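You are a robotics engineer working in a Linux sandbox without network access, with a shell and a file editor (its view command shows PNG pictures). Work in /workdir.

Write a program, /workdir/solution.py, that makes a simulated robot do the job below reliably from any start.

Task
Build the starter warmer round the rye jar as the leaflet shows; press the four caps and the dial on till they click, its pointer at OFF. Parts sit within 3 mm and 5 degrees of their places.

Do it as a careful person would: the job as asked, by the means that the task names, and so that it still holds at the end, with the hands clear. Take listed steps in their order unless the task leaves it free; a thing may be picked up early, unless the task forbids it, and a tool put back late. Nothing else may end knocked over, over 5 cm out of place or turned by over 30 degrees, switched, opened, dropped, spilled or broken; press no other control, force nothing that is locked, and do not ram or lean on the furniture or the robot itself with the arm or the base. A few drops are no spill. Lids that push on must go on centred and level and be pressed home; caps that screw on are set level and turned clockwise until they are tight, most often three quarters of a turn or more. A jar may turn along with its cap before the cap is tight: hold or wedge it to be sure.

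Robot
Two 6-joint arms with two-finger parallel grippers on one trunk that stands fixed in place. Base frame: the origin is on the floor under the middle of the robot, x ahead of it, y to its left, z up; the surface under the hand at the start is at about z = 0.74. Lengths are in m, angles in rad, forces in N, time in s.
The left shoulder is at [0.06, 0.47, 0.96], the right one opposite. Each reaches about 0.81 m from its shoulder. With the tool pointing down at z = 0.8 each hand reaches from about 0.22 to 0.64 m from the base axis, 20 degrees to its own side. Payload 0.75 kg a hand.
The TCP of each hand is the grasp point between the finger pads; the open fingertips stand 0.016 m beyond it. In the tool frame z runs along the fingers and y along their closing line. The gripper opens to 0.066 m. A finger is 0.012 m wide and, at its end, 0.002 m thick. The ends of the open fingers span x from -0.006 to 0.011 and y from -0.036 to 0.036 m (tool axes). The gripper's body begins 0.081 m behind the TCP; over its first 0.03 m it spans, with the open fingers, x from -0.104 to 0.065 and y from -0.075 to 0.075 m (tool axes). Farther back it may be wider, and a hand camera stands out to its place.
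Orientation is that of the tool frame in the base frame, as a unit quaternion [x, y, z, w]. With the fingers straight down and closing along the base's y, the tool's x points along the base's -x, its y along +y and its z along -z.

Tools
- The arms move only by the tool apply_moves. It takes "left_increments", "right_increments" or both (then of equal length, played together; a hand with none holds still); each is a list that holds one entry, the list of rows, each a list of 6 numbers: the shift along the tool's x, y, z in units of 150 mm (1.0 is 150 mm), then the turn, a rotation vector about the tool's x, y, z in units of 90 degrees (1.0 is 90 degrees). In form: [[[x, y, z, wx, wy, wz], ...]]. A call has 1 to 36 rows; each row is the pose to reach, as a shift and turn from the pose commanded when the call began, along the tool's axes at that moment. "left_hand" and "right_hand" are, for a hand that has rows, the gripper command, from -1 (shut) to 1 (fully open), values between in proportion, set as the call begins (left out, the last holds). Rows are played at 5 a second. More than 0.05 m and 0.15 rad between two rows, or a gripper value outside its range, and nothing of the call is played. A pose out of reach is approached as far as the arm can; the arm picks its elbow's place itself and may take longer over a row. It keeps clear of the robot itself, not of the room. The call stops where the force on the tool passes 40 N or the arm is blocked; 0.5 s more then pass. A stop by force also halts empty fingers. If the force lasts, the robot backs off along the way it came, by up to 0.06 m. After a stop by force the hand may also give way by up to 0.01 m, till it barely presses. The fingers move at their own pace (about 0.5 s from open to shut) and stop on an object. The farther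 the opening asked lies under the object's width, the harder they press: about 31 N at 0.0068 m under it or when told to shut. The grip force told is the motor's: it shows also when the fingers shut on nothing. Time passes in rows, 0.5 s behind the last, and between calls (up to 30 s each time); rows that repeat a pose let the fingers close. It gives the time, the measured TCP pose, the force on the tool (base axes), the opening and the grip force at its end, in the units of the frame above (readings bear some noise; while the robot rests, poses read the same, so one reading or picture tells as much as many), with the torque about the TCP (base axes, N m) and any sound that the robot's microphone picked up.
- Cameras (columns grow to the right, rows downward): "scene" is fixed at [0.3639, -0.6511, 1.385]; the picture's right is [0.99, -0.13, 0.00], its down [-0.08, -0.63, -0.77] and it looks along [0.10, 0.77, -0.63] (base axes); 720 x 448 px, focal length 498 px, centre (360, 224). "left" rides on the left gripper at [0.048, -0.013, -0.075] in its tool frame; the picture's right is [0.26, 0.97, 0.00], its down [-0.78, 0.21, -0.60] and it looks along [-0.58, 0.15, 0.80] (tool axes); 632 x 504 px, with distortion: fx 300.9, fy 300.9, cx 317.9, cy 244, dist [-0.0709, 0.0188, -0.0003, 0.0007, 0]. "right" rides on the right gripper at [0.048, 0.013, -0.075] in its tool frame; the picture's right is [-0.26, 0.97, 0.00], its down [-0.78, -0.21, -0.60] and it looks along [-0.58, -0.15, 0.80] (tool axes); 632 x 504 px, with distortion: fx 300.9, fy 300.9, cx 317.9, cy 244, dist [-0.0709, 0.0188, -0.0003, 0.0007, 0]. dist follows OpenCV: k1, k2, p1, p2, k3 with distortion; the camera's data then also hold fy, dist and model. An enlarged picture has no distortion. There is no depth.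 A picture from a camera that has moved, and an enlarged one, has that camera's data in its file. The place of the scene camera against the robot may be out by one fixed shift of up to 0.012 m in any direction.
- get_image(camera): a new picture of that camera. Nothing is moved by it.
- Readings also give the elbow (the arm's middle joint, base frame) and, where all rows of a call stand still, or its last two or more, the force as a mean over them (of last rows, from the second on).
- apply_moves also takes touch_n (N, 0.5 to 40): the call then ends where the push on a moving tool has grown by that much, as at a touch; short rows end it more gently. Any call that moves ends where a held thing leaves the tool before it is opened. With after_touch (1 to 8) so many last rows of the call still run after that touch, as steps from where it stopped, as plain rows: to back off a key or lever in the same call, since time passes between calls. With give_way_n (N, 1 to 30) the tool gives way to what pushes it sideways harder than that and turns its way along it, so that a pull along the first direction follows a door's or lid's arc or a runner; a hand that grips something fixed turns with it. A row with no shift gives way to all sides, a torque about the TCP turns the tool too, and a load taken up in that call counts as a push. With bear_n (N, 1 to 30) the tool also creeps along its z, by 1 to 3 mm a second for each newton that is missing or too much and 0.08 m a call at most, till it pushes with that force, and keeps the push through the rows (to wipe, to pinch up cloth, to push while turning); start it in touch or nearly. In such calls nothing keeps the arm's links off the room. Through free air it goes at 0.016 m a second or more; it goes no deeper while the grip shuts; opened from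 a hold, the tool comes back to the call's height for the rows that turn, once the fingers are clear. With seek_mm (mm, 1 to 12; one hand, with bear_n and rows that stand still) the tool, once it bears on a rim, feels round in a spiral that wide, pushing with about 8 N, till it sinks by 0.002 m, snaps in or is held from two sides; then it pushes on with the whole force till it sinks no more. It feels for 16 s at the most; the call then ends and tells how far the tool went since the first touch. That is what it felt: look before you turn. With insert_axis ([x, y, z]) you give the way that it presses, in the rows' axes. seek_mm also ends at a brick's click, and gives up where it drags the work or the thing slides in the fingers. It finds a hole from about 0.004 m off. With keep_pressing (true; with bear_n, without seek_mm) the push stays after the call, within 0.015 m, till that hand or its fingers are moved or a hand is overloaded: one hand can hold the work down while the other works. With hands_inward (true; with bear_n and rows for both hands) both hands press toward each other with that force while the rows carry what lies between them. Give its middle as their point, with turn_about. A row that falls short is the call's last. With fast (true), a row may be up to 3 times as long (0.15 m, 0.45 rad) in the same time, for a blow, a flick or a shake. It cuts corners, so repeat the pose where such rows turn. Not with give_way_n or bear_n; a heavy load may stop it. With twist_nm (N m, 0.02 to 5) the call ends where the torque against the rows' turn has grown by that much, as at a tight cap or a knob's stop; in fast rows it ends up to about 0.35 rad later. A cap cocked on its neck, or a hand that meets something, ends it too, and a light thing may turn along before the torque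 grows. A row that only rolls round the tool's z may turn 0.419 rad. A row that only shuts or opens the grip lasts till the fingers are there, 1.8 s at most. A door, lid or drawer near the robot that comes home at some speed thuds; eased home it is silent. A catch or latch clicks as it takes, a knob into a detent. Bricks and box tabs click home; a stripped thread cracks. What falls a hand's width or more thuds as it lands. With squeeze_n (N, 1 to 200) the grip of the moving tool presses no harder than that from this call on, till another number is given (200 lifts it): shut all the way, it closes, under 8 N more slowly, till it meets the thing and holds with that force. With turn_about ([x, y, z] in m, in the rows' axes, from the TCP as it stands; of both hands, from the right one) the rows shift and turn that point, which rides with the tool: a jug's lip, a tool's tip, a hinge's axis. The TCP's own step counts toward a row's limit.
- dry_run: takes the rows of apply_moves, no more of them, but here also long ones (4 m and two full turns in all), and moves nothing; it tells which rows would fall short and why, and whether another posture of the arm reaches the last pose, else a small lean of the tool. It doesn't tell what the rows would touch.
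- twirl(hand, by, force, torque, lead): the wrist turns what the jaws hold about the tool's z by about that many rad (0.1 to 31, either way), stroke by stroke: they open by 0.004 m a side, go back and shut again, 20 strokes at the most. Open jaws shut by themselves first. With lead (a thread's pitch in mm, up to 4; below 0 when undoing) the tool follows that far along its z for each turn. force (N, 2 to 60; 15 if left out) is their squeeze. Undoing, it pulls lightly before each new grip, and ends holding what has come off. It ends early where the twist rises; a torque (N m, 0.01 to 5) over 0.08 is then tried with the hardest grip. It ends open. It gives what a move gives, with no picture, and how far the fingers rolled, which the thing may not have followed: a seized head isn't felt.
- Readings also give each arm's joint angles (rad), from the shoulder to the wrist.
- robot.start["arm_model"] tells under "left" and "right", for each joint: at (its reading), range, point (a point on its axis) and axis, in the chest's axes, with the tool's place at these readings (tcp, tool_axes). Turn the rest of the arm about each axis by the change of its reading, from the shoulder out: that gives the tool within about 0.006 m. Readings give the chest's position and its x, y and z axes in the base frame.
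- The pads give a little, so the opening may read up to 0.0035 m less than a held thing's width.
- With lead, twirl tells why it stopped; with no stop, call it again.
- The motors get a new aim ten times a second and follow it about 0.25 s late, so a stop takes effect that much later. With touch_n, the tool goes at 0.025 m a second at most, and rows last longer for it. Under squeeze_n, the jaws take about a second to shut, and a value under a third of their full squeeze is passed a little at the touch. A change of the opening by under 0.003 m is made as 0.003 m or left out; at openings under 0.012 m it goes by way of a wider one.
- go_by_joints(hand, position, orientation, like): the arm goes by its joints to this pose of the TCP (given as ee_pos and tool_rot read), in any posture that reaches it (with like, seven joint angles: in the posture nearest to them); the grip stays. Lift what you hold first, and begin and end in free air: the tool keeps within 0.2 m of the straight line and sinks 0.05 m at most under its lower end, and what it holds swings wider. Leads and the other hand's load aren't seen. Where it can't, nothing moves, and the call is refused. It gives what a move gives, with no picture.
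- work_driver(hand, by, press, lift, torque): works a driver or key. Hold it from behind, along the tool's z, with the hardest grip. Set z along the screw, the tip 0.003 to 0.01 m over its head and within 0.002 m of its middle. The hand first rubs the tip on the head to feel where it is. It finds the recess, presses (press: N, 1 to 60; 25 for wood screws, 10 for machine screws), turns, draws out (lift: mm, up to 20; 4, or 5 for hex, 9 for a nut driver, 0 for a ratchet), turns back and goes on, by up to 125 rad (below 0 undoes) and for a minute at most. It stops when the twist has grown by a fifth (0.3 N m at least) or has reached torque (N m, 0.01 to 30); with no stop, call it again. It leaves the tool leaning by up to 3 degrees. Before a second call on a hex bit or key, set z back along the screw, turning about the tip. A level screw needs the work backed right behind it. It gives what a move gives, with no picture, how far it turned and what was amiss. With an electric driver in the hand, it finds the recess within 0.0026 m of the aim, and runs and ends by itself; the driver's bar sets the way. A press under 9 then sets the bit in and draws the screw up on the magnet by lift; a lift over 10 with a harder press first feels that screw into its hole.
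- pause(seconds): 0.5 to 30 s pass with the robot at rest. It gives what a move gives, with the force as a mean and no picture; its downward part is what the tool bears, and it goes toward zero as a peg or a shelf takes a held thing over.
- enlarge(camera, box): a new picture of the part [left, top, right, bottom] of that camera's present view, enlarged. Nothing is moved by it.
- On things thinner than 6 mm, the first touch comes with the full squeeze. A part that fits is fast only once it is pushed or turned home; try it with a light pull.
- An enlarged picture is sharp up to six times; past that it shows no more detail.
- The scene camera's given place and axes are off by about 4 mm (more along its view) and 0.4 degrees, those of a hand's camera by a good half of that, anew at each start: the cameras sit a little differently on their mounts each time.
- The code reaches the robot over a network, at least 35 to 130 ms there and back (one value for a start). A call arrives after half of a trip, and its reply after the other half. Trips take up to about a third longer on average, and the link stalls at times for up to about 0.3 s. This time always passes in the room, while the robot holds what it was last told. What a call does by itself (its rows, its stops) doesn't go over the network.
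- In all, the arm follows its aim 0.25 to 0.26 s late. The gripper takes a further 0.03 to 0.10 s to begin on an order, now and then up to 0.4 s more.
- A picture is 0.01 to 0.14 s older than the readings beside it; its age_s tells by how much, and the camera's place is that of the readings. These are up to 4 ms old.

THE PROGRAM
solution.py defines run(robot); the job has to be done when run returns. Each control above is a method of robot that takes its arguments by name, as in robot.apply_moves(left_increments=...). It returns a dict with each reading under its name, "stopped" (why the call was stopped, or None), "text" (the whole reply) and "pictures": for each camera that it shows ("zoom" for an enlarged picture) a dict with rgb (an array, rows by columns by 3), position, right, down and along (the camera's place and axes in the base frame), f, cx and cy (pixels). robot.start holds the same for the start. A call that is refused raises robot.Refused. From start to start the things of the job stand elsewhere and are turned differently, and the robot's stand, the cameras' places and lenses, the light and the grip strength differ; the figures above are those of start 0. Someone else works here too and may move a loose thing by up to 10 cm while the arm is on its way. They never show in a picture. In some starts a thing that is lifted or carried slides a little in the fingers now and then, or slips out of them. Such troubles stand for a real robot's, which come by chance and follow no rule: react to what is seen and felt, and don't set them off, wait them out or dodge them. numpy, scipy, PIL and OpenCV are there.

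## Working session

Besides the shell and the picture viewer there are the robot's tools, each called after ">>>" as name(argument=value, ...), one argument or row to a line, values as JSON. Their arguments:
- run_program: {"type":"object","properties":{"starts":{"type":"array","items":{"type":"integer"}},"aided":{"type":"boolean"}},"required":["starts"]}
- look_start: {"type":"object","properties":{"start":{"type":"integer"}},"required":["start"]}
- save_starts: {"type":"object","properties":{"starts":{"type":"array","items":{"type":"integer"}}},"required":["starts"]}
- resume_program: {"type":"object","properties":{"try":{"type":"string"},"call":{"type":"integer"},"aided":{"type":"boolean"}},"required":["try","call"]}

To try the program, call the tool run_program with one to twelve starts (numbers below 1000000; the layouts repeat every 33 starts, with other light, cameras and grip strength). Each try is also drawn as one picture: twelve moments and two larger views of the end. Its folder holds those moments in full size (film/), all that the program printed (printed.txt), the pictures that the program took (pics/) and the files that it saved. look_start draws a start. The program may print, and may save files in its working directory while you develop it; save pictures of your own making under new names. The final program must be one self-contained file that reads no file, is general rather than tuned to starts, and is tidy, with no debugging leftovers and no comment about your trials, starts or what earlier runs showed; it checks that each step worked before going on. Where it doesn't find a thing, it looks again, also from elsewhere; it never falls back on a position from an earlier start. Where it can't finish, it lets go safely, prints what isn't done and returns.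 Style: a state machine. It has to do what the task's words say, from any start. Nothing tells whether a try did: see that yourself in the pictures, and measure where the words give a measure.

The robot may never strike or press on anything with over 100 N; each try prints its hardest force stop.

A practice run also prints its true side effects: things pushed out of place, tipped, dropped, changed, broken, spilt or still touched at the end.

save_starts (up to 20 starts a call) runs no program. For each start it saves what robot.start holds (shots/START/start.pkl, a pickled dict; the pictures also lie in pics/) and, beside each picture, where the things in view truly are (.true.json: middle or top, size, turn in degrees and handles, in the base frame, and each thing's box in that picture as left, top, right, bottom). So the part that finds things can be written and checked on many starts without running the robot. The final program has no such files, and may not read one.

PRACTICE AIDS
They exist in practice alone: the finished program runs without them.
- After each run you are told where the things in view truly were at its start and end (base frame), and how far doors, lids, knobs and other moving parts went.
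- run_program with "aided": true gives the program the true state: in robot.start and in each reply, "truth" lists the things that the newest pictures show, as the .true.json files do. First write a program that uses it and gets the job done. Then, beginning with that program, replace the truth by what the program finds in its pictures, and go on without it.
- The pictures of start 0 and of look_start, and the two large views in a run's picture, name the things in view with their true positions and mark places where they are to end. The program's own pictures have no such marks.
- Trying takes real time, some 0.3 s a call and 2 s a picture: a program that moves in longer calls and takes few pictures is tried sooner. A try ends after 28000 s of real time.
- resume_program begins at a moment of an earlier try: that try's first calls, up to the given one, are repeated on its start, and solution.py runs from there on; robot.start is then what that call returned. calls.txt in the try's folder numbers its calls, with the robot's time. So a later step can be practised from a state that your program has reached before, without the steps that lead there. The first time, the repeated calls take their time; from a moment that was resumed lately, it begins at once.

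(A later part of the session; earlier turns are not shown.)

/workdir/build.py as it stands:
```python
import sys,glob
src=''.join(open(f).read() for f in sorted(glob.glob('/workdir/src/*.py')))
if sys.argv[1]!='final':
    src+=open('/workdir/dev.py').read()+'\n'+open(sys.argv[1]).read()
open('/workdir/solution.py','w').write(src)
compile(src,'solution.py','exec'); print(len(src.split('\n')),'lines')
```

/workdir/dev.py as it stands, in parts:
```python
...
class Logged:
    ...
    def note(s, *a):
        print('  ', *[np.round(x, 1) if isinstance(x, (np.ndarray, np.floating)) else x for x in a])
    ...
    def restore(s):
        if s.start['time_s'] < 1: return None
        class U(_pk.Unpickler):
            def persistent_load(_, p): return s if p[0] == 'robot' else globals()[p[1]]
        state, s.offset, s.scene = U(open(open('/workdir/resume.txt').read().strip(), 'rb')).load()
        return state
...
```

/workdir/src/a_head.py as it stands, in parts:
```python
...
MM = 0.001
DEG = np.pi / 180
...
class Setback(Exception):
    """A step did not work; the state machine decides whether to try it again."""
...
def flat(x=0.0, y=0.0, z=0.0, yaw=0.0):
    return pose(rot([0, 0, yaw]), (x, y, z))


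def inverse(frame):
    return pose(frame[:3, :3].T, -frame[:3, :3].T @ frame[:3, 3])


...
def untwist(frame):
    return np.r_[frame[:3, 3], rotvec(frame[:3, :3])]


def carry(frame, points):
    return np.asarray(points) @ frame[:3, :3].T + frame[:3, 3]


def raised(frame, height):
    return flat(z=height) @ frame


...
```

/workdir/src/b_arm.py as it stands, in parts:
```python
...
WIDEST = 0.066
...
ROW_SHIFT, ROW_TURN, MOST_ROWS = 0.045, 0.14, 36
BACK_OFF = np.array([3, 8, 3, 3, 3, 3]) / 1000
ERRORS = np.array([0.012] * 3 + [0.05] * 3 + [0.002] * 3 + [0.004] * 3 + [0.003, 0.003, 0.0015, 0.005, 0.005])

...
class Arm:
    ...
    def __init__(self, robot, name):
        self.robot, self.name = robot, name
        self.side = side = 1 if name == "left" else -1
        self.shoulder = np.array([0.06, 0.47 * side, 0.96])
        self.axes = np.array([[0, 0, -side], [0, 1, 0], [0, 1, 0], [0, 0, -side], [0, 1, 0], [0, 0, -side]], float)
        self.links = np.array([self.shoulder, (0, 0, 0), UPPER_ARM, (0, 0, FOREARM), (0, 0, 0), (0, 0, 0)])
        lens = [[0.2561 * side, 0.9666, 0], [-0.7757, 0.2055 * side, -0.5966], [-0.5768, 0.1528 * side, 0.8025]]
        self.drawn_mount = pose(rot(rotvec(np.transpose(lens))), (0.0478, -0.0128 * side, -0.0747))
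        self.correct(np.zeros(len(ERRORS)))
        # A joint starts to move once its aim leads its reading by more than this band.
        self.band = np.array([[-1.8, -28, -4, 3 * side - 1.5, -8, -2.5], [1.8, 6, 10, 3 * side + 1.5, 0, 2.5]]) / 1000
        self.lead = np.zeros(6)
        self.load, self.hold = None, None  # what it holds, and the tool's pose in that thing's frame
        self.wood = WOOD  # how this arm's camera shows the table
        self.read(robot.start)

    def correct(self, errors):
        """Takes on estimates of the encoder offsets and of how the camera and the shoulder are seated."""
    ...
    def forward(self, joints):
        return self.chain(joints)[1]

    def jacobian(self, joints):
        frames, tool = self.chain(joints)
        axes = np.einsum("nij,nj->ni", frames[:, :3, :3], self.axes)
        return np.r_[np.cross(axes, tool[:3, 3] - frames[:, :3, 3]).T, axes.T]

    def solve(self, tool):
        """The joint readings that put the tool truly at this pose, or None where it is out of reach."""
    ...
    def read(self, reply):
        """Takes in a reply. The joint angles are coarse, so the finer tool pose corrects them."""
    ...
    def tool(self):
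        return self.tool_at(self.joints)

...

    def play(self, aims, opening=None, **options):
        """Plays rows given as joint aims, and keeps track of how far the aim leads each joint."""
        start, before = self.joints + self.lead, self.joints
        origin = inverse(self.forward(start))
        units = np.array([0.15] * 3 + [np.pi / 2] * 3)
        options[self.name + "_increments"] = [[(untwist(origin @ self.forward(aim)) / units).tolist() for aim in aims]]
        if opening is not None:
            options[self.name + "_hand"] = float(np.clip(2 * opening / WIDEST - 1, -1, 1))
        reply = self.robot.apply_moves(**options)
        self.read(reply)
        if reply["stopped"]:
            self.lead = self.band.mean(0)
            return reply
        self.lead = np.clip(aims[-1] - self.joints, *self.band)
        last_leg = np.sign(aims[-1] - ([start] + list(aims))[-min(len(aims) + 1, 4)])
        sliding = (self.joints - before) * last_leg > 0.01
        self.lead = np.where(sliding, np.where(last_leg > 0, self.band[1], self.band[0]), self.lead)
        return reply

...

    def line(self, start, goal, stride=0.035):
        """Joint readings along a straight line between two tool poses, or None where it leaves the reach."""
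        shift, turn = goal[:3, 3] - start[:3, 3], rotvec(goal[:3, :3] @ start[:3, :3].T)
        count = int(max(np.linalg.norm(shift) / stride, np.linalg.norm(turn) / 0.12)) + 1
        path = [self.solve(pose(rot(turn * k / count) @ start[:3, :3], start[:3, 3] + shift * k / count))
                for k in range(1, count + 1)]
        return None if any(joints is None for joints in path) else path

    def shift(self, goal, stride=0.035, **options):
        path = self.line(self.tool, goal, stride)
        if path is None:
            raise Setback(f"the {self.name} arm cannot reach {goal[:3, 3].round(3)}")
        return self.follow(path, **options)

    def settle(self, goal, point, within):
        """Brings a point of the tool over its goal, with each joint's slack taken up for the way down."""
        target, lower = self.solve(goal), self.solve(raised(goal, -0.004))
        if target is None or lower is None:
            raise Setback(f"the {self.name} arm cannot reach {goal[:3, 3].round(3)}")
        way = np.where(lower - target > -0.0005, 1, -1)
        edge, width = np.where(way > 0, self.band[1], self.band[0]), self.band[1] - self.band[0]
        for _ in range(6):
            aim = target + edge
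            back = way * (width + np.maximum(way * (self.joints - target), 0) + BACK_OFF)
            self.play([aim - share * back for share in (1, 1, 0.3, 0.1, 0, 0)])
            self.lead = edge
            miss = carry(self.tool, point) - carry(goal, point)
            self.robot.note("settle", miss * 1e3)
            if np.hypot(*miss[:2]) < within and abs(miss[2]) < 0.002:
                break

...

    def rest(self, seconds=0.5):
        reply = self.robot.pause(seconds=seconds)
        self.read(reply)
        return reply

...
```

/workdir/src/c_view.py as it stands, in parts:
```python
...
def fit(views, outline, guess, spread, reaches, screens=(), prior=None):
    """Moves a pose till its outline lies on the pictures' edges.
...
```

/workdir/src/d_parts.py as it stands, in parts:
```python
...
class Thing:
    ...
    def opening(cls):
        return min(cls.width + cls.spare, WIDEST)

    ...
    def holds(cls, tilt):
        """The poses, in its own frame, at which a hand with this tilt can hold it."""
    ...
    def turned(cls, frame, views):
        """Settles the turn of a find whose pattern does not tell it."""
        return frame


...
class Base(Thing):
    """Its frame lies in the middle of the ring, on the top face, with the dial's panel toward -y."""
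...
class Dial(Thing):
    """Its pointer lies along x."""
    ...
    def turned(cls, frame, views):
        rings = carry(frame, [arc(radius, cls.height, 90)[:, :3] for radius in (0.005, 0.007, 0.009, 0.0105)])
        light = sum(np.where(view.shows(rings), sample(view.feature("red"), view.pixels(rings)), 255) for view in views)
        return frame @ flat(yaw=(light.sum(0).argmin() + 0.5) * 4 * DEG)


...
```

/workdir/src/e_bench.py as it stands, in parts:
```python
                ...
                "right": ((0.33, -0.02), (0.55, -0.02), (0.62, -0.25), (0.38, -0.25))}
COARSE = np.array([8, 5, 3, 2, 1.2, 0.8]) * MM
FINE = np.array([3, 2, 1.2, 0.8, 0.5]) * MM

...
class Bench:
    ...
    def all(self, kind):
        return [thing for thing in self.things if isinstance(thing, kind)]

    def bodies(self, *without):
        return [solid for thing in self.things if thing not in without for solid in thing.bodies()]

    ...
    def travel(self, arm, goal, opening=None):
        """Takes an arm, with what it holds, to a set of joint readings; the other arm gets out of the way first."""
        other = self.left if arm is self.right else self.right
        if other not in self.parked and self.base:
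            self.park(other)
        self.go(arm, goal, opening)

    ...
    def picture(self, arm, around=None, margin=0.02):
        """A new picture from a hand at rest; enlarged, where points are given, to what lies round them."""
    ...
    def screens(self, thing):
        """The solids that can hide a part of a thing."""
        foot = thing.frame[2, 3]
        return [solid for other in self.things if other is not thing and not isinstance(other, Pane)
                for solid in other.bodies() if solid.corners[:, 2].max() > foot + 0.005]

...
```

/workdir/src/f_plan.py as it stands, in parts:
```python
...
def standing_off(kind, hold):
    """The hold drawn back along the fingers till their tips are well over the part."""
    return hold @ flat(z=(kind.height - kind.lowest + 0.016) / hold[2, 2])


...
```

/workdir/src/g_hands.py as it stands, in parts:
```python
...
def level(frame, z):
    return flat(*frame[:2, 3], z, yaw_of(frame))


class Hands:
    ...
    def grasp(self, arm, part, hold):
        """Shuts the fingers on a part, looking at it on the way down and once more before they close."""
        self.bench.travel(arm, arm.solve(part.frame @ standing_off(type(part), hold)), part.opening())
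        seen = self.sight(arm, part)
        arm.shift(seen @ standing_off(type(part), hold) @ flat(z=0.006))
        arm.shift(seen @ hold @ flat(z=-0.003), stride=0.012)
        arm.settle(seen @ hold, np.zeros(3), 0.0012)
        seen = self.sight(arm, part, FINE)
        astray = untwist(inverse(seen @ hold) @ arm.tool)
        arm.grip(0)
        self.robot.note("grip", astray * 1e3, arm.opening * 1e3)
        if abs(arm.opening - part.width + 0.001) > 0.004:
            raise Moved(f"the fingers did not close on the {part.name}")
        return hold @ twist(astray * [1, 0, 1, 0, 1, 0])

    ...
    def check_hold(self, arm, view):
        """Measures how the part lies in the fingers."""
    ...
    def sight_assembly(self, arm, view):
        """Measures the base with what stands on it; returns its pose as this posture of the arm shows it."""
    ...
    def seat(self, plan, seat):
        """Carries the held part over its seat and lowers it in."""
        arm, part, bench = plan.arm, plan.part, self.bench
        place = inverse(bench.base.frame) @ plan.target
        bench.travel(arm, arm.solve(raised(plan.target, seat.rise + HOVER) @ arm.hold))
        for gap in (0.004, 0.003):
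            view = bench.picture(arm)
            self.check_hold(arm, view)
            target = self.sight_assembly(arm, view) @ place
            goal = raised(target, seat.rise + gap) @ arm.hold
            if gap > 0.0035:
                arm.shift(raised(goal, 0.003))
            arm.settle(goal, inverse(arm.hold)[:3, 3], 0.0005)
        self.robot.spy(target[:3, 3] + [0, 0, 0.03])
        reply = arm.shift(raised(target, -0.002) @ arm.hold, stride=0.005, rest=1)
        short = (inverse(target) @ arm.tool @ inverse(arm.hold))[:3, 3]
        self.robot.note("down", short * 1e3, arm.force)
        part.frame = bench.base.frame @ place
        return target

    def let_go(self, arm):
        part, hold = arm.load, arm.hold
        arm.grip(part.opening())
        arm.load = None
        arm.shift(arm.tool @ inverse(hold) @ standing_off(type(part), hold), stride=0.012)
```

```bash
cd /workdir && python3 - <<'E'
s=open('src/b_arm.py').read()
s=s.replace('''        self.lead = np.zeros(6)
''','')
s=s.replace('''        self.read(robot.start)
''','''        self.read(robot.start)
        self.aim = self.joints  # what the joints were last told
''')
a=s.index('    def play(self');b=s.index('    def line(self')
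s=s[:a]+'''    def play(self, aims, opening=None, touching=False, **options):
        """Plays rows given as joint aims. In free air, the joints that slid tell where the aim truly lies."""
        start, before = self.aim, self.joints
        origin = inverse(self.forward(start))
        units = np.array([0.15] * 3 + [np.pi / 2] * 3)
        options[self.name + "_increments"] = [[(untwist(origin @ self.forward(aim)) / units).tolist() for aim in aims]]
        if opening is not None:
            options[self.name + "_hand"] = float(np.clip(2 * opening / WIDEST - 1, -1, 1))
        reply = self.robot.apply_moves(**options)
        self.read(reply)
        self.aim = self.joints + self.band.mean(0) if reply["stopped"] else aims[-1]
        if not touching:
            lead = self.aim - self.joints
            last_leg = np.sign(aims[-1] - ([start] + list(aims))[-min(len(aims) + 1, 6)])
            slid = ((self.joints - before) * last_leg > 0.01) & (not reply["stopped"])
            self.aim = self.aim + 0.6 * (np.where(slid, self.edge(last_leg), np.clip(lead, *self.band)) - lead)
        return reply

    def edge(self, way):
        """The leads at which the joints are about to move, each one way (1), the other (-1) or not at all (0)."""
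        return self.band.mean(0) + way * (self.band[1] - self.band[0]) / 2

    def aims_along(self, path):
        """Joint aims that make the readings follow a path, with each joint's dead band taken up."""
        aims, previous, lead = [], self.joints, np.clip(self.aim - self.joints, *self.band)
        for joints in path:
            share = np.clip((joints - previous) / 0.001, -1, 1)
            share = np.where(abs(share) < 0.3, 0, share)
            lead = lead + abs(share) * (self.edge(np.sign(share)) - lead)
            aims.append(joints + lead)
            previous = joints
        return aims

    def follow(self, path, rest=0, **options):
        """Goes along a path of joint readings; a stop ends it and is left to the caller."""
        rows, previous = [], self.aim
        for aim in self.aims_along(path):
            steps = np.array([self.jacobian(joints) @ (aim - previous) for joints in np.linspace(previous, aim, 4)])
            count = int((np.linalg.norm(steps.reshape(-1, 2, 3), axis=2) / [ROW_SHIFT, ROW_TURN]).max()) + 1
            rows += [previous + (aim - previous) * (k + 1) / count for k in range(count)]
            previous = aim
        rows += rows[-1:] * rest
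        for first in range(0, len(rows), MOST_ROWS):
            reply = self.play(rows[first:first + MOST_ROWS], **options)
            if reply["stopped"]:
                break
        return reply

'''+s[b:]
a=s.index('    def settle(self');b=s.index('    def rest(self')
s=s[:a]+'''    def glide(self, goal, point, step=0.002, patience=3):
        """Eases a point of the tool down to its goal, steering it sideways at each step.

        Returns how far it ends over the goal: it stops higher where it bears on something for several steps.
        """
        behind, bearing, unloaded = 0.0, 0, self.force[2]
        for _ in range(40):
            miss = carry(self.tool, point) - carry(goal, point)
            self.robot.note("glide", miss * 1e3, self.force)
            if miss[2] < 0.0006 or bearing >= patience:
                break
            down = min(step, miss[2]) + behind
            here, lower = self.solve(raised(goal, miss[2])), self.solve(raised(goal, miss[2] - down))
            if here is None or lower is None:
                raise Setback(f"the {self.name} arm cannot reach {goal[:3, 3].round(3)}")
            slope = self.jacobian(self.joints + self.offsets)
            slope = slope[:3] + np.cross(slope[3:].T, self.tool[:3, :3] @ point).T
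            move = lower - here
            move[[0, 4]] -= 0.7 * np.linalg.solve(slope[:2, [0, 4]], np.clip(miss[:2], -0.003, 0.003))
            way = np.sign(move) * (abs(move) > 0.0004)
            lead = np.clip(self.aim - self.joints, *self.band)
            lead = np.where(way * (self.edge(0.6 * way) - lead) > 0, self.edge(0.6 * way), lead)
            reply = self.play([self.joints + lead + move], touching=True)
            sunk = miss[2] - (carry(self.tool, point) - carry(goal, point))[2]
            touched = self.force[2] > unloaded + TOUCH or reply["stopped"]
            bearing = bearing + 1 if touched or behind >= 0.004 else 0
            behind = 0.0 if touched or sunk > 0.0005 else behind + 0.001
        return miss[2]

    def bear(self, force):
        """Presses straight down with about so many newtons, by what each joint needs for it."""
        torques = -force * self.jacobian(self.joints + self.offsets)[2]
        aim = self.joints + self.edge(np.clip(torques, -1, 1)) + torques / STIFFNESS
        return self.play(list(np.linspace(self.aim, aim, 4)[1:]), touching=True)

    def grip(self, opening, rows=4, **options):
        """Opens or shuts the fingers while the joints rest in the middle of their dead bands."""
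        return self.play([self.joints + self.edge(0)] * rows, opening, touching=True, **options)

'''+s[b:]
s=s.replace("BACK_OFF = np.array([3, 8, 3, 3, 3, 3]) / 1000\n","STIFFNESS = np.array([43, 265, 227, 78, 37, 10])  # of the joints, in N m per radian\nTOUCH = 5.0  # the rise in force, in newtons, that tells of a touch\n")
open('src/b_arm.py','w').write(s)
s=open('src/e_bench.py').read()
s=s.replace("FINE = np.array([3, 2, 1.2, 0.8, 0.5]) * MM","FINE = np.array([3, 2, 1.2, 1, 1]) * MM").replace("np.array([8, 5, 3, 2, 1.2, 0.8])","np.array([8, 5, 3, 2, 1.2, 1])")
open('src/e_bench.py','w').write(s)
s=open('src/g_hands.py').read()
s=s.replace('''        arm.shift(seen @ hold @ flat(z=-0.003), stride=0.012)
        arm.settle(seen @ hold, np.zeros(3), 0.0012)
''','''        arm.shift(raised(seen @ hold, 0.005), stride=0.01)
        arm.glide(seen @ hold, np.zeros(3), patience=1)
''')
a=s.index("        for gap in (0.004, 0.003):");b=s.index("        part.frame = bench.base.frame @ place")
s=s[:a]+'''        for again in (False, True):
            view = bench.picture(arm)
            self.check_hold(arm, view)
            target = self.sight_assembly(arm, view) @ place
            if not again:
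                arm.shift(raised(target, seat.rise + 0.007) @ arm.hold, stride=0.005)
        short = arm.glide(raised(target, -0.002) @ arm.hold, inverse(arm.hold)[:3, 3]) - 0.002
        self.robot.note("down", short * 1e3, arm.force)
'''+s[b:]
open('src/g_hands.py','w').write(s)
E
cat > exp/r_b.py <<'E'
def dev_run(robot):
    h=robot.restore();b=h.bench
    for a in b.arms:a.aim=a.joints+a.lead
    a=b.left;d=b.all(Dial)[0]
    def yaw():
        v=b.picture(a,d.bodies()[0].corners,.01)
        f=fit([v],Dial.outline,Dial.turned(d.frame,[v]),[.003,.003,.002,.004,.004,.2],FINE)
        v=b.picture(a);B=h.sight_assembly(a,v)
        T=[(t['name'],t['size'],t['yaw'],t['centre']) for t in robot.truth if any(k in t['name'] for k in('dial','base','holder','tin','rack','box'))]
        print('dial',untwist(inverse(B@h.seats[0].place)@f.frame)*1e3,f.support,T)
        return f.frame
    hold=[x for x in Dial.holds(0)][6]
    b.travel(a,a.solve(d.frame@standing_off(Dial,hold)),Dial.opening());F=yaw();d.frame=level(F,F[2,3])
    a.hold=h.grasp(a,d,hold);a.load=d
    r=a.shift(a.tool@inverse(a.hold)@flat(yaw=-7*DEG)@a.hold);print(r['left_ft_torque'])
    h.let_go(a);yaw()
    a.shift(raised(a.tool,-.012))
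    a.grip(0);a.shift(raised(d.frame@hold,.02));a.glide(raised(d.frame@hold,.005),np.zeros(3),patience=1)
    z0=a.tool[2,3];B0=None
    for F in(0,5,10,15,20,25,30,0):
        if F:a.bear(F)
        else:a.grip(None)
        v=b.picture(a);f=fit([v],Base.outline,b.base.frame,[.01]*3+[.02]*3,COARSE,b.screens(b.base)).frame
        T=b.base.frame@inverse(f)@a.tool;B0=T if B0 is None else B0
        print(F,a.force,'read dz %.1f'%((a.tool[2,3]-z0)*1e3),'true',((T[:3,3]-B0[:3,3])*1e3).round(1),(a.joints*1e3).round())
    a.shift(raised(a.tool,.02));a.grip(.04);yaw()
E
python3 build.py exp/r_b.py
```

```text
1515 lines
```

>>> resume_program(
  try="013_start0",
  call=125,
  aided=true,
)

```text
start 0: the program ran to its end; ended at 252 s after 42 calls; force stops 0; side effects: sw dial is still touched; picture: runs/016_start0/film.png
truly, at the start (base frame, m): warmer base middle [0.378, 0.064, 0.762], turned 93.0 degrees; heat plate middle [0.338, 0.223, 0.746], turned -98.0 degrees; rye starter jar middle [0.548, -0.014, 0.778], turned 30.0 degrees; corner post middle [0.446, 0.35, 0.813], turned -90.0 degrees; warmer pane middle [0.432, 0.239, 0.794], turned -94.0 degrees; corner post middle [0.496, 0.35, 0.813], turned -90.0 degrees; warmer pane middle [0.477, 0.236, 0.794], turned -94.0 degrees; corner post middle [0.546, 0.35, 0.813], turned -90.0 degrees; warmer pane middle [0.522, 0.233, 0.794], turned -94.0 degrees; corner post middle [0.596, 0.35, 0.813], turned -90.0 degrees; warmer pane middle [0.567, 0.23, 0.794], turned -94.0 degrees; top frame middle [0.449, -0.206, 0.744], turned 148.0 degrees; warmer lid middle [0.606, -0.122, 0.755], turned 71.0 degrees; post cap middle [0.293, -0.072, 0.746], turned -91.0 degrees; post cap middle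 [0.334, -0.049, 0.746], turned -169.0 degrees; post cap middle [0.333, -0.093, 0.746], turned -34.0 degrees
truly, at the end (base frame, m): warmer base middle [0.378, 0.064, 0.762], turned 93.0 degrees; heat plate middle [0.349, 0.063, 0.779], turned -126.0 degrees; rye starter jar middle [0.548, -0.014, 0.778], turned 30.0 degrees; corner post middle [0.496, 0.35, 0.813], turned -90.0 degrees; corner post middle [0.546, 0.35, 0.813], turned -90.0 degrees; warmer pane middle [0.522, 0.233, 0.794], turned -94.0 degrees; corner post middle [0.596, 0.35, 0.813], turned -90.0 degrees; warmer pane middle [0.567, 0.23, 0.794], turned -94.0 degrees; top frame middle [0.449, -0.206, 0.744], turned 148.0 degrees; warmer lid middle [0.606, -0.122, 0.755], turned 71.0 degrees; post cap middle [0.293, -0.072, 0.746], turned -91.0 degrees; post cap middle [0.334, -0.049, 0.746], turned -169.0 degrees; post cap middle [0.333, -0.093, 0.746], turned -34.0 degrees; post cap middle [0.334, -0.247, 0.746], turned 43.0 degrees; heat dial middle [0.44, 0.103, 0.781], turned 93.0 degrees; pane holder middle [0.499, 0.235, 0.752], turned -94.0 degrees
0.97 112
dial [-0.3009 -0.137  -1.2425  2.6398 -0.0513 92.6244] 0.9767441860465116 [('warmer base', [0.136, 0.193, 0.044], 93.0, [0.378, 0.064, 0.762])]
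   sight dial [ 0.1 -0.3  0.   1.3  0.5  9.6] 0.98 84
   glide [-1.7  0.7  4.3] [ 1.8 -1.6  1.9]
   glide [-1.6  0.4  2.9] [ 1.7 -0.6  1.9]
   glide [-2.1  1.1 -0.4] [-0.1  0.1  2.4]
   sight dial [ -0.    0.2  -0.7   0.7   0.1 -13.6] 0.9 77
   grip [  1.5  -2.   -0.3   1.2   2.8 -18.7] 25.5
   [137 229.0s] heard: pop
[0.03, -0.03, 0.02]
   [138 230.4s] heard: snap
   base [ 0.2  0.7 -0.4  0.  -1.3  2.4] 0.97 111
dial [ -0.0843  -0.1002  -1.3894   2.4881   1.2234 -29.8661] 0.9186046511627907 [('warmer base', [0.136, 0.193, 0.044], 93.0, [0.378, 0.064, 0.762])]
   glide [ 0.8 -1.8 13.1] [-0.7  1.9 -2. ]
   glide [ 0.8 -1.6 14.6] [-2.8  3.   0.1]
   glide [ 0.7 -1.1 13.3] [ 1.6 -2.8  2.3]
   glide [-0.9  1.2 10.9] [-3.6  4.   0.1]
   glide [-1.3  1.4  9.5] [-2.7  4.2  1.1]
   glide [-1.1  1.4  8.3] [-0.4  0.1  1.5]
   glide [-0.6  1.   7.3] [-0.4  0.6  1.9]
   glide [-0.2  0.7  6.8] [ 1.8 -1.5  2.8]
   glide [-0.3  0.7  6.4] [ 1.1 -2.1  5.7]
0 [ 0.7 -1.9 -0.5] read dz 0.1 true [0. 0. 0.] [ 771.  806. 1178.  -24. 1183. -736.]
5 [ 7.5 -6.3 10. ] read dz 0.1 true [ 0.   0.2 -0.1] [ 771.  801. 1187.  -23. 1174. -738.]
10 [ 4.6 -4.9 11.3] read dz 0.1 true [-0.1  0.3 -0.1] [ 770.  797. 1194.  -22. 1166. -738.]
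15 [ 7.3 -6.3 17.1] read dz 0.1 true [-0.1  0.3 -0.1] [ 770.  794. 1201.  -22. 1159. -738.]
20 [ 12.  -11.3  21.9] read dz 0.1 true [-0.4  0.5 -0.1] [ 771.  785. 1218.  -24. 1140. -738.]
25 [ 14.5 -13.8  24.3] read dz 0.2 true [-0.5  0.6 -0. ] [ 771.  778. 1232.  -24. 1124. -738.]
30 [ 16.8 -15.   29. ] read dz 0.4 true [-0.7  0.8 -0. ] [ 771.  770. 1246.  -26. 1108. -738.]
REFUSED row 1 steps farther than a row can; nothing moved
Traceback (most recent call last):
  File "solution.py", line 1485, in run
    try: dev_run(robot)
  File "solution.py", line 1510, in dev_run
    else:a.grip(None)
  File "solution.py", line 424, in grip
    return self.play([self.joints + self.edge(0)] * rows, opening, touching=True, **options)
  File "solution.py", line 333, in play
    reply = self.robot.apply_moves(**options)
  File "solution.py", line 1451, in call
    try: r = getattr(s._r, name)(**k)
Refused: row 1 steps farther than a row can; nothing moved
```

```bash
cd /workdir; ls; wc -l src/*.py exp/*.py; cat build.py; cat src/a_head.py
```

```text
build.py
dev.py
exp
lab.py
mont.py
pics
plot.py
resume.txt
runs
shots
solution.py
src
start0
tmp
tools.py
   188 src/a_head.py
   249 src/b_arm.py
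   236 src/c_view.py
   314 src/d_parts.py
   256 src/e_bench.py
    91 src/f_plan.py
   100 src/g_hands.py
    16 exp/cal1.py
    17 exp/cal2.py
    39 exp/cal3.py
    41 exp/cal4.py
    26 exp/e1.py
    30 exp/e2.py
    11 exp/e3.py
    19 exp/e4.py
     8 exp/fr1.py
    18 exp/fr2.py
    22 exp/kin0.py
    33 exp/lib0.py
    58 exp/lib1.py
    27 exp/r_a.py
    26 exp/r_b.py
    29 exp/r_cal.py
    22 exp/r_geo.py
    17 exp/r_ik.py
    27 exp/r_mot.py
    12 exp/t_base.py
    24 exp/t_col.py
     9 exp/t_crops.py
    20 exp/t_find.py
     9 exp/t_fing.py
    24 exp/t_fit.py
    26 exp/t_flex.py
    42 exp/t_flex2.py
    15 exp/t_geo.py
    15 exp/t_mos.py
     9 exp/t_mot.py
     8 exp/t_plan.py
    12 exp/t_plan2.py
    17 exp/t_rack.py
    13 exp/t_set.py
    20 exp/t_stock.py
     3 exp/t_zoom.py
    83 exp/vis0.py
  2281 total
import sys,glob
src=''.join(open(f).read() for f in sorted(glob.glob('/workdir/src/*.py')))
if sys.argv[1]!='final':
    src+=open('/workdir/dev.py').read()+'\n'+open(sys.argv[1]).read()
open('/workdir/solution.py','w').write(src)
compile(src,'solution.py','exec'); print(len(src.split('\n')),'lines')
"""Builds the starter warmer round the rye jar, in the leaflet's order.

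Lengths are in metres and angles in radians. A pose is a 4 x 4 matrix in the robot's base frame.
"""
import itertools
from dataclasses import dataclass
from functools import lru_cache

import cv2
import numpy as np
from scipy.optimize import least_squares
from scipy.spatial import ConvexHull
from scipy.spatial.transform import Rotation

cv2.setNumThreads(1)

MM = 0.001
DEG = np.pi / 180
UP = np.array([0.0, 0.0, 1.0])
TABLE = 0.74


class Setback(Exception):
    """A step did not work; the state machine decides whether to try it again."""


# ---------------------------------------------------------------- poses

def rot(vector):
    return cv2.Rodrigues(np.asarray(vector, float))[0]


def rotvec(matrix):
    return Rotation.from_matrix(matrix).as_rotvec()


def pose(turn=np.eye(3), place=(0, 0, 0)):
    result = np.eye(4)
    result[:3, :3], result[:3, 3] = turn, place
    return result


def flat(x=0.0, y=0.0, z=0.0, yaw=0.0):
    return pose(rot([0, 0, yaw]), (x, y, z))


def inverse(frame):
    return pose(frame[:3, :3].T, -frame[:3, :3].T @ frame[:3, 3])


def twist(six):
    return pose(rot(six[3:]), six[:3])


def untwist(frame):
    return np.r_[frame[:3, 3], rotvec(frame[:3, :3])]


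def carry(frame, points):
    return np.asarray(points) @ frame[:3, :3].T + frame[:3, 3]


def raised(frame, height):
    return flat(z=height) @ frame


def yaw_of(frame):
    return np.arctan2(frame[1, 0] - frame[0, 1], frame[0, 0] + frame[1, 1])


def lean_of(frame):
    return np.arccos(np.clip(frame[2, 2], -1, 1))


def wrap(angle, period=2 * np.pi):
    return (angle + period / 2) % period - period / 2


def unit(vectors):
    return vectors / (np.linalg.norm(vectors, axis=-1, keepdims=True) + 1e-12)


def apart(a, b):
    """Distance between two poses, seen from above."""
    return np.linalg.norm(a[:2, 3] - b[:2, 3])


def pointing_down(place, yaw, tilt=0.0):
    """Tool pose whose camera faces along yaw; tilt swings the fingers that way too."""
    return pose(rot([0, 0, yaw]) @ np.diag([-1.0, 1.0, -1.0]) @ rot([0, -tilt, 0]), place)


# ---------------------------------------------------------------- solids

class Solid:
    """A convex body that can stand in the way of the hand or of a line of sight."""

    def __init__(self, corners):
        self.corners = np.asarray(corners, float)
        self.planes = np.unique(ConvexHull(self.corners).equations.round(7), axis=0)

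    def at(self, frame):
        moved = object.__new__(Solid)
        normals = self.planes[:, :3] @ frame[:3, :3].T
        moved.corners = carry(frame, self.corners)
        moved.planes = np.c_[normals, self.planes[:, 3] - normals @ frame[:3, 3]]
        return moved

    def gap(self, points):
        """How far each point lies outside, at the least."""
        return (points @ self.planes[:, :3].T + self.planes[:, 3]).max(-1)

    def skin(self, spacing=0.008):
        """Points over its surface."""
        triangles = self.corners[ConvexHull(self.corners).simplices]
        count = int(np.linalg.norm(np.ptp(self.corners, axis=0)) / spacing) + 1
        shares = np.array([(a, b, count - a - b) for a in range(count + 1) for b in range(count + 1 - a)]) / count
        points = (shares @ triangles).reshape(-1, 3)
        return np.vstack([self.corners, points[np.unique((points / spacing).round(), axis=0, return_index=True)[1]]])

    def hides(self, eye, points, margin):
        normals, start = self.planes[:, :3], self.planes[:, :3] @ eye + self.planes[:, 3] - margin
        rate = (points - eye) @ normals.T
        cross = -start / np.where(abs(rate) < 1e-12, 1e-12, rate)
        enter = np.where(rate < 0, cross, 0).max(-1)
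        leave = np.where(rate >= 0, cross, 1).min(-1)
        return np.maximum(enter, 0) < np.minimum(leave, 1)


class Shape:
    """A convex body as a camera sees it against its background."""

    def __init__(self, corners):
        hull = ConvexHull(corners)
        pairs = np.array([(face, other, *np.delete(hull.simplices[face], k)) for face, others in enumerate(hull.neighbors)
                          for k, other in enumerate(others) if other > face])
        self.planes, self.ends, self.middle = hull.equations[pairs[:, :2]], corners[pairs[:, 2:]], corners.mean(0)

    def silhouette(self, eye, spacing=0.002):
        """Rows of point and tangent along the rim, with the body on the left."""
        facing = self.planes @ np.r_[eye, 1] > 0
        ends = self.ends[facing[:, 0] != facing[:, 1]]
        backward = (np.cross(ends[:, 1] - ends[:, 0], self.middle - ends[:, 0]) * (eye - ends[:, 0])).sum(1) < 0
        ends[backward] = ends[backward, ::-1]
        return np.vstack([np.zeros((0, 6))] + [segment(a, b, max(1, round(np.linalg.norm(b - a) / spacing))) for a, b in ends])


def block(x0, x1, y0, y1, z0, z1):
    return Solid([(x, y, z) for x in (x0, x1) for y in (y0, y1) for z in (z0, z1)])


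def slab(half_x, half_y, z0, z1):
    return block(-half_x, half_x, -half_y, half_y, z0, z1)


def lathe(*profile, facets=48):
    """The corners of a round body, from pairs of radius and height."""
    return np.vstack([arc(radius, z, facets)[:, :3] for radius, z in profile])


def drum(radius, z0, z1):
    return Solid(lathe((radius, z0), (radius, z1), facets=16))


def segment(start, end, count):
    """Rows of point and tangent along a line."""
    start, end = np.array(start, float), np.array(end, float)
    shares = (np.arange(count)[:, None] + 0.5) / count
    return np.c_[start + shares * (end - start), np.tile(unit(end - start), (count, 1))]


def rectangle(x0, x1, y0, y1, z, trim, spacing):
    """Rows along the sides of a level rectangle without its corners, anticlockwise from above."""
    sides = (((x0 + trim, y0), (x1 - trim, y0)), ((x1, y0 + trim), (x1, y1 - trim)),
             ((x1 - trim, y1), (x0 + trim, y1)), ((x0, y1 - trim), (x0, y0 + trim)))
    return np.vstack([segment((*a, z), (*b, z), max(2, round(np.hypot(*np.subtract(a, b)) / spacing)))
                      for a, b in sides])


def square(half, z, trim, spacing, x=0.0, y=0.0):
    return rectangle(x - half, x + half, y - half, y + half, z, trim, spacing)


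def arc(radius, z, count=48, x=0.0, y=0.0):
    """Rows round a level circle, anticlockwise from above."""
    turns = 2 * np.pi * (np.arange(count) + 0.5) / count
    cos, sin = np.cos(turns), np.sin(turns)
    return np.c_[x + radius * cos, y + radius * sin, np.full(count, z), -sin, cos, np.zeros(count)]
```

```bash
cd /workdir; cat src/b_arm.py
```

```text
# ---------------------------------------------------------------- arms

UPPER_ARM = np.array([0.05955, 0.0, 0.3])
FOREARM = 0.3
HAND = 0.1998
FINGERTIP = 0.016
WIDEST = 0.066
LOWEST_JOINTS = np.array([-2.9, -1.6, 0.45, -2.6, 0.3, -2.9])
HIGHEST_JOINTS = np.array([2.9, 1.15, 2.9, 2.6, 2.1, 2.9])
ROW_SHIFT, ROW_TURN, MOST_ROWS = 0.045, 0.14, 36
STIFFNESS = np.array([43, 265, 227, 78, 37, 10])  # of the joints, in N m per radian
TOUCH = 5.0  # the rise in force, in newtons, that tells of a touch
ERRORS = np.array([0.012] * 3 + [0.05] * 3 + [0.002] * 3 + [0.004] * 3 + [0.003, 0.003, 0.0015, 0.005, 0.005])


def finger(sign, opening):
    """One finger in the tool frame, as rings of (z, x from, x to, thickness)."""
    rings = ((FINGERTIP, -0.006, 0.007, 0.002), (-0.016, -0.009, 0.016, 0.012), (-0.052, -0.013, 0.03, 0.02),
             (-0.081, -0.016, 0.03, 0.024))
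    return np.array([(x, sign * (opening / 2 + y), z) for z, x0, x1, thick in rings for x in (x0, x1)
                     for y in (0, thick)])


@lru_cache(maxsize=None)
def hand_balls(opening):
    """The fingers, the gripper's body, its camera and the wrist as balls (x, y, z, radius) in the tool frame."""
    fingers = []
    for sign in (-1, 1):
        rings = finger(sign, opening).reshape(-1, 4, 3)
        rings = np.concatenate([rings, (rings[:, :2] + rings[:, 2:]) / 2], 1)
        fingers += [near + share * (far - near) for near, far in zip(rings, rings[1:]) for share in np.arange(5) / 5]
    body = [(x, y, -0.089) for x in np.linspace(-0.04, 0.04, 7) for y in np.linspace(-0.069, 0.069, 11)]
    bracket = [(x, y, -0.095) for x in np.linspace(-0.098, -0.055, 4) for y in np.linspace(-0.026, 0.026, 5)]
    camera = [(x, y, z) for x, z in ((0.042, -0.074), (0.059, -0.084), (0.059, -0.1), (0.059, -0.116))
              for y in np.linspace(-0.026, 0.026, 5)]
    wrist = [(x, y, z) for z in np.linspace(-0.125, -0.225, 6) for x in (-0.025, 0.025) for y in (-0.025, 0.025)]
    return np.vstack([balls(np.vstack(fingers), 0), balls(body + bracket + camera, 0.011), balls(wrist, 0.025)])


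def balls(centres, radius):
    return np.c_[centres, np.full(len(centres), radius)]


class Arm:
    """One arm: its kinematics with the encoder errors taken out, and moves that allow for its friction."""

    def __init__(self, robot, name):
        self.robot, self.name = robot, name
        self.side = side = 1 if name == "left" else -1
        self.shoulder = np.array([0.06, 0.47 * side, 0.96])
        self.axes = np.array([[0, 0, -side], [0, 1, 0], [0, 1, 0], [0, 0, -side], [0, 1, 0], [0, 0, -side]], float)
        self.links = np.array([self.shoulder, (0, 0, 0), UPPER_ARM, (0, 0, FOREARM), (0, 0, 0), (0, 0, 0)])
        lens = [[0.2561 * side, 0.9666, 0], [-0.7757, 0.2055 * side, -0.5966], [-0.5768, 0.1528 * side, 0.8025]]
        self.drawn_mount = pose(rot(rotvec(np.transpose(lens))), (0.0478, -0.0128 * side, -0.0747))
        self.correct(np.zeros(len(ERRORS)))
        # A joint starts to move once its aim leads its reading by more than this band.
        self.band = np.array([[-1.8, -28, -4, 3 * side - 1.5, -8, -2.5], [1.8, 6, 10, 3 * side + 1.5, 0, 2.5]]) / 1000
        self.load, self.hold = None, None  # what it holds, and the tool's pose in that thing's frame
        self.wood = WOOD  # how this arm's camera shows the table
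        self.read(robot.start)
        self.aim = self.joints  # what the joints were last told

    def correct(self, errors):
        """Takes on estimates of the encoder offsets and of how the camera and the shoulder are seated."""
        self.errors, self.offsets = errors, errors[:6]
        self.mount = self.drawn_mount @ twist(errors[6:12])
        self.root = flat(*self.shoulder) @ twist(np.r_[errors[12:], 0]) @ flat(*-self.shoulder)

    def chain(self, joints):
        frame, frames = np.eye(4), []
        for axis, link, angle in zip(self.axes, self.links, joints):
            frame = frame @ pose(rot(axis * angle), link)
            frames.append(frame)
        return np.array(frames), frame @ flat(z=HAND)

    def forward(self, joints):
        return self.chain(joints)[1]

    def jacobian(self, joints):
        frames, tool = self.chain(joints)
        axes = np.einsum("nij,nj->ni", frames[:, :3, :3], self.axes)
        return np.r_[np.cross(axes, tool[:3, 3] - frames[:, :3, 3]).T, axes.T]

    def solve(self, tool):
        """The joint readings that put the tool truly at this pose, or None where it is out of reach."""
        tool = inverse(self.root) @ tool
        wrist = tool[:3, 3] - HAND * tool[:3, 2] - self.shoulder
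        upper, crook = np.linalg.norm(UPPER_ARM), np.arctan2(UPPER_ARM[0], UPPER_ARM[2])
        cosine = (wrist @ wrist - upper ** 2 - FOREARM ** 2) / (2 * upper * FOREARM)
        if abs(cosine) > 1:
            return None
        bend, bearing = np.arccos(cosine), np.arctan2(wrist[1], wrist[0])
        lift = np.arctan2(np.hypot(*wrist[:2]), wrist[2]) - np.arctan2(FOREARM * np.sin(bend), upper + FOREARM * cosine)
        rest = (rot([0, 0, bearing]) @ rot([0, lift + bend, 0])).T @ tool[:3, :3]
        joints = np.array([-self.side * bearing, lift - crook, bend + crook,
                           -self.side * np.arctan2(rest[1, 2], rest[0, 2]), np.arccos(np.clip(rest[2, 2], -1, 1)),
                           -self.side * np.arctan2(rest[2, 1], -rest[2, 0])]) - self.offsets
        return joints if (joints > LOWEST_JOINTS).all() and (joints < HIGHEST_JOINTS).all() else None

    def drawn_in(self, tool, most=0.3):
        """Joint readings for the nearest pose toward the shoulder that is within reach, or None."""
        inward = unit(self.shoulder[:2] - tool[:2, 3])
        for distance in np.arange(0, most, 0.004):
            joints = self.solve(flat(*inward * distance) @ tool)
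            if joints is not None:
                return joints

    def bulk(self, joints, hand):
        """Where the hand's balls, and those of the forearm, lie at these readings."""
        frames, tool = self.chain(joints + self.offsets)
        forearm = np.linspace(frames[2, :3, 3], frames[3, :3, 3], 12)
        return np.vstack([balls(carry(self.root @ tool, hand[:, :3]), hand[:, 3]), balls(carry(self.root, forearm), 0.04)])

    def read(self, reply):
        """Takes in a reply. The joint angles are coarse, so the finer tool pose corrects them."""
        coarse = np.delete(reply[self.name + "_joint angles"], 2)
        tool, slope = self.forward(coarse), self.jacobian(coarse)
        turn = Rotation.from_quat(reply[self.name + "_tool_rot"]).as_matrix()
        miss = np.r_[reply[self.name + "_ee_pos"] - tool[:3, 3], rotvec(turn @ tool[:3, :3].T)]
        noise = np.diag([0.1] * 3 + [0.7] * 3) ** 2 / 0.6 ** 2
        self.joints = coarse + slope.T @ np.linalg.solve(slope @ slope.T + noise, miss)
        self.opening = reply[self.name + "_opening"]
        self.force = np.array(reply[self.name + "_wrist_force"])

    def tool_at(self, joints):
        return self.root @ self.forward(joints + self.offsets)

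    @property
    def tool(self):
        return self.tool_at(self.joints)

    def bearing(self, place):
        return np.arctan2(place[1] - self.shoulder[1], place[0] - self.shoulder[0])

    def play(self, aims, opening=None, touching=False, **options):
        """Plays rows given as joint aims. In free air, the joints that slid tell where the aim truly lies."""
        start, before = self.aim, self.joints
        origin = inverse(self.forward(start))
        units = np.array([0.15] * 3 + [np.pi / 2] * 3)
        options[self.name + "_increments"] = [[(untwist(origin @ self.forward(aim)) / units).tolist() for aim in aims]]
        if opening is not None:
            options[self.name + "_hand"] = float(np.clip(2 * opening / WIDEST - 1, -1, 1))
        reply = self.robot.apply_moves(**options)
        self.read(reply)
        self.aim = self.joints + self.band.mean(0) if reply["stopped"] else aims[-1]
        if not touching:
            lead = self.aim - self.joints
            last_leg = np.sign(aims[-1] - ([start] + list(aims))[-min(len(aims) + 1, 6)])
            slid = ((self.joints - before) * last_leg > 0.01) & (not reply["stopped"])
            self.aim = self.aim + 0.6 * (np.where(slid, self.edge(last_leg), np.clip(lead, *self.band)) - lead)
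        return reply

    def edge(self, way):
        """The leads at which the joints are about to move, each one way (1), the other (-1) or not at all (0)."""
        return self.band.mean(0) + way * (self.band[1] - self.band[0]) / 2

    def aims_along(self, path):
        """Joint aims that make the readings follow a path, with each joint's dead band taken up."""
        aims, previous, lead = [], self.joints, np.clip(self.aim - self.joints, *self.band)
        for joints in path:
            share = np.clip((joints - previous) / 0.001, -1, 1)
            share = np.where(abs(share) < 0.3, 0, share)
            lead = lead + abs(share) * (self.edge(np.sign(share)) - lead)
            aims.append(joints + lead)
            previous = joints
        return aims

    def follow(self, path, rest=0, **options):
        """Goes along a path of joint readings; a stop ends it and is left to the caller."""
        rows, previous = [], self.aim
        for aim in self.aims_along(path):
            steps = np.array([self.jacobian(joints) @ (aim - previous) for joints in np.linspace(previous, aim, 4)])
            count = int((np.linalg.norm(steps.reshape(-1, 2, 3), axis=2) / [ROW_SHIFT, ROW_TURN]).max()) + 1
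            rows += [previous + (aim - previous) * (k + 1) / count for k in range(count)]
            previous = aim
        rows += rows[-1:] * rest
        for first in range(0, len(rows), MOST_ROWS):
            reply = self.play(rows[first:first + MOST_ROWS], **options)
            if reply["stopped"]:
                break
        return reply

    def line(self, start, goal, stride=0.035):
        """Joint readings along a straight line between two tool poses, or None where it leaves the reach."""
        shift, turn = goal[:3, 3] - start[:3, 3], rotvec(goal[:3, :3] @ start[:3, :3].T)
        count = int(max(np.linalg.norm(shift) / stride, np.linalg.norm(turn) / 0.12)) + 1
        path = [self.solve(pose(rot(turn * k / count) @ start[:3, :3], start[:3, 3] + shift * k / count))
                for k in range(1, count + 1)]
        return None if any(joints is None for joints in path) else path

    def shift(self, goal, stride=0.035, **options):
        path = self.line(self.tool, goal, stride)
        if path is None:
            raise Setback(f"the {self.name} arm cannot reach {goal[:3, 3].round(3)}")
        return self.follow(path, **options)

    def glide(self, goal, point, step=0.002, patience=3):
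        """Eases a point of the tool down to its goal, steering it sideways at each step.

        Returns how far it ends over the goal: it stops higher where it bears on something for several steps.
        """
        behind, bearing, unloaded = 0.0, 0, self.force[2]
        for _ in range(40):
            miss = carry(self.tool, point) - carry(goal, point)
            self.robot.note("glide", miss * 1e3, self.force)
            if miss[2] < 0.0006 or bearing >= patience:
                break
            down = min(step, miss[2]) + behind
            here, lower = self.solve(raised(goal, miss[2])), self.solve(raised(goal, miss[2] - down))
            if here is None or lower is None:
                raise Setback(f"the {self.name} arm cannot reach {goal[:3, 3].round(3)}")
            slope = self.jacobian(self.joints + self.offsets)
            slope = slope[:3] + np.cross(slope[3:].T, self.tool[:3, :3] @ point).T
            move = lower - here
            move[[0, 4]] -= 0.7 * np.linalg.solve(slope[:2, [0, 4]], np.clip(miss[:2], -0.003, 0.003))
            way = np.sign(move) * (abs(move) > 0.0004)
            lead = np.clip(self.aim - self.joints, *self.band)
            lead = np.where(way * (self.edge(0.6 * way) - lead) > 0, self.edge(0.6 * way), lead)
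            reply = self.play([self.joints + lead + move], touching=True)
            sunk = miss[2] - (carry(self.tool, point) - carry(goal, point))[2]
            touched = self.force[2] > unloaded + TOUCH or reply["stopped"]
            bearing = bearing + 1 if touched or behind >= 0.004 else 0
            behind = 0.0 if touched or sunk > 0.0005 else behind + 0.001
        return miss[2]

    def bear(self, force):
        """Presses straight down with about so many newtons, by what each joint needs for it."""
        torques = -force * self.jacobian(self.joints + self.offsets)[2]
        aim = self.joints + self.edge(np.clip(torques, -1, 1)) + torques / STIFFNESS
        return self.play(list(np.linspace(self.aim, aim, 4)[1:]), touching=True)

    def grip(self, opening, rows=4, **options):
        """Opens or shuts the fingers while the joints rest in the middle of their dead bands."""
        return self.play([self.joints + self.edge(0)] * rows, opening, touching=True, **options)

    def rest(self, seconds=0.5):
        reply = self.robot.pause(seconds=seconds)
        self.read(reply)
        return reply

    def looking(self, eye, target, yaw):
        """Tool pose that shows the target above the fingers, from a camera at eye that faces along yaw."""
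        sight = self.mount[:3, :3] @ unit(np.array([0.0, -0.42, 1.0]))
        level, wanted = pointing_down((0, 0, 0), yaw)[:3, :3], unit(np.subtract(target, eye))
        axis = np.cross(level @ sight, wanted)
        turn = rot(unit(axis) * np.arctan2(np.linalg.norm(axis), wanted @ level @ sight)) @ level
        return pose(turn, eye - turn @ self.mount[:3, 3])
```

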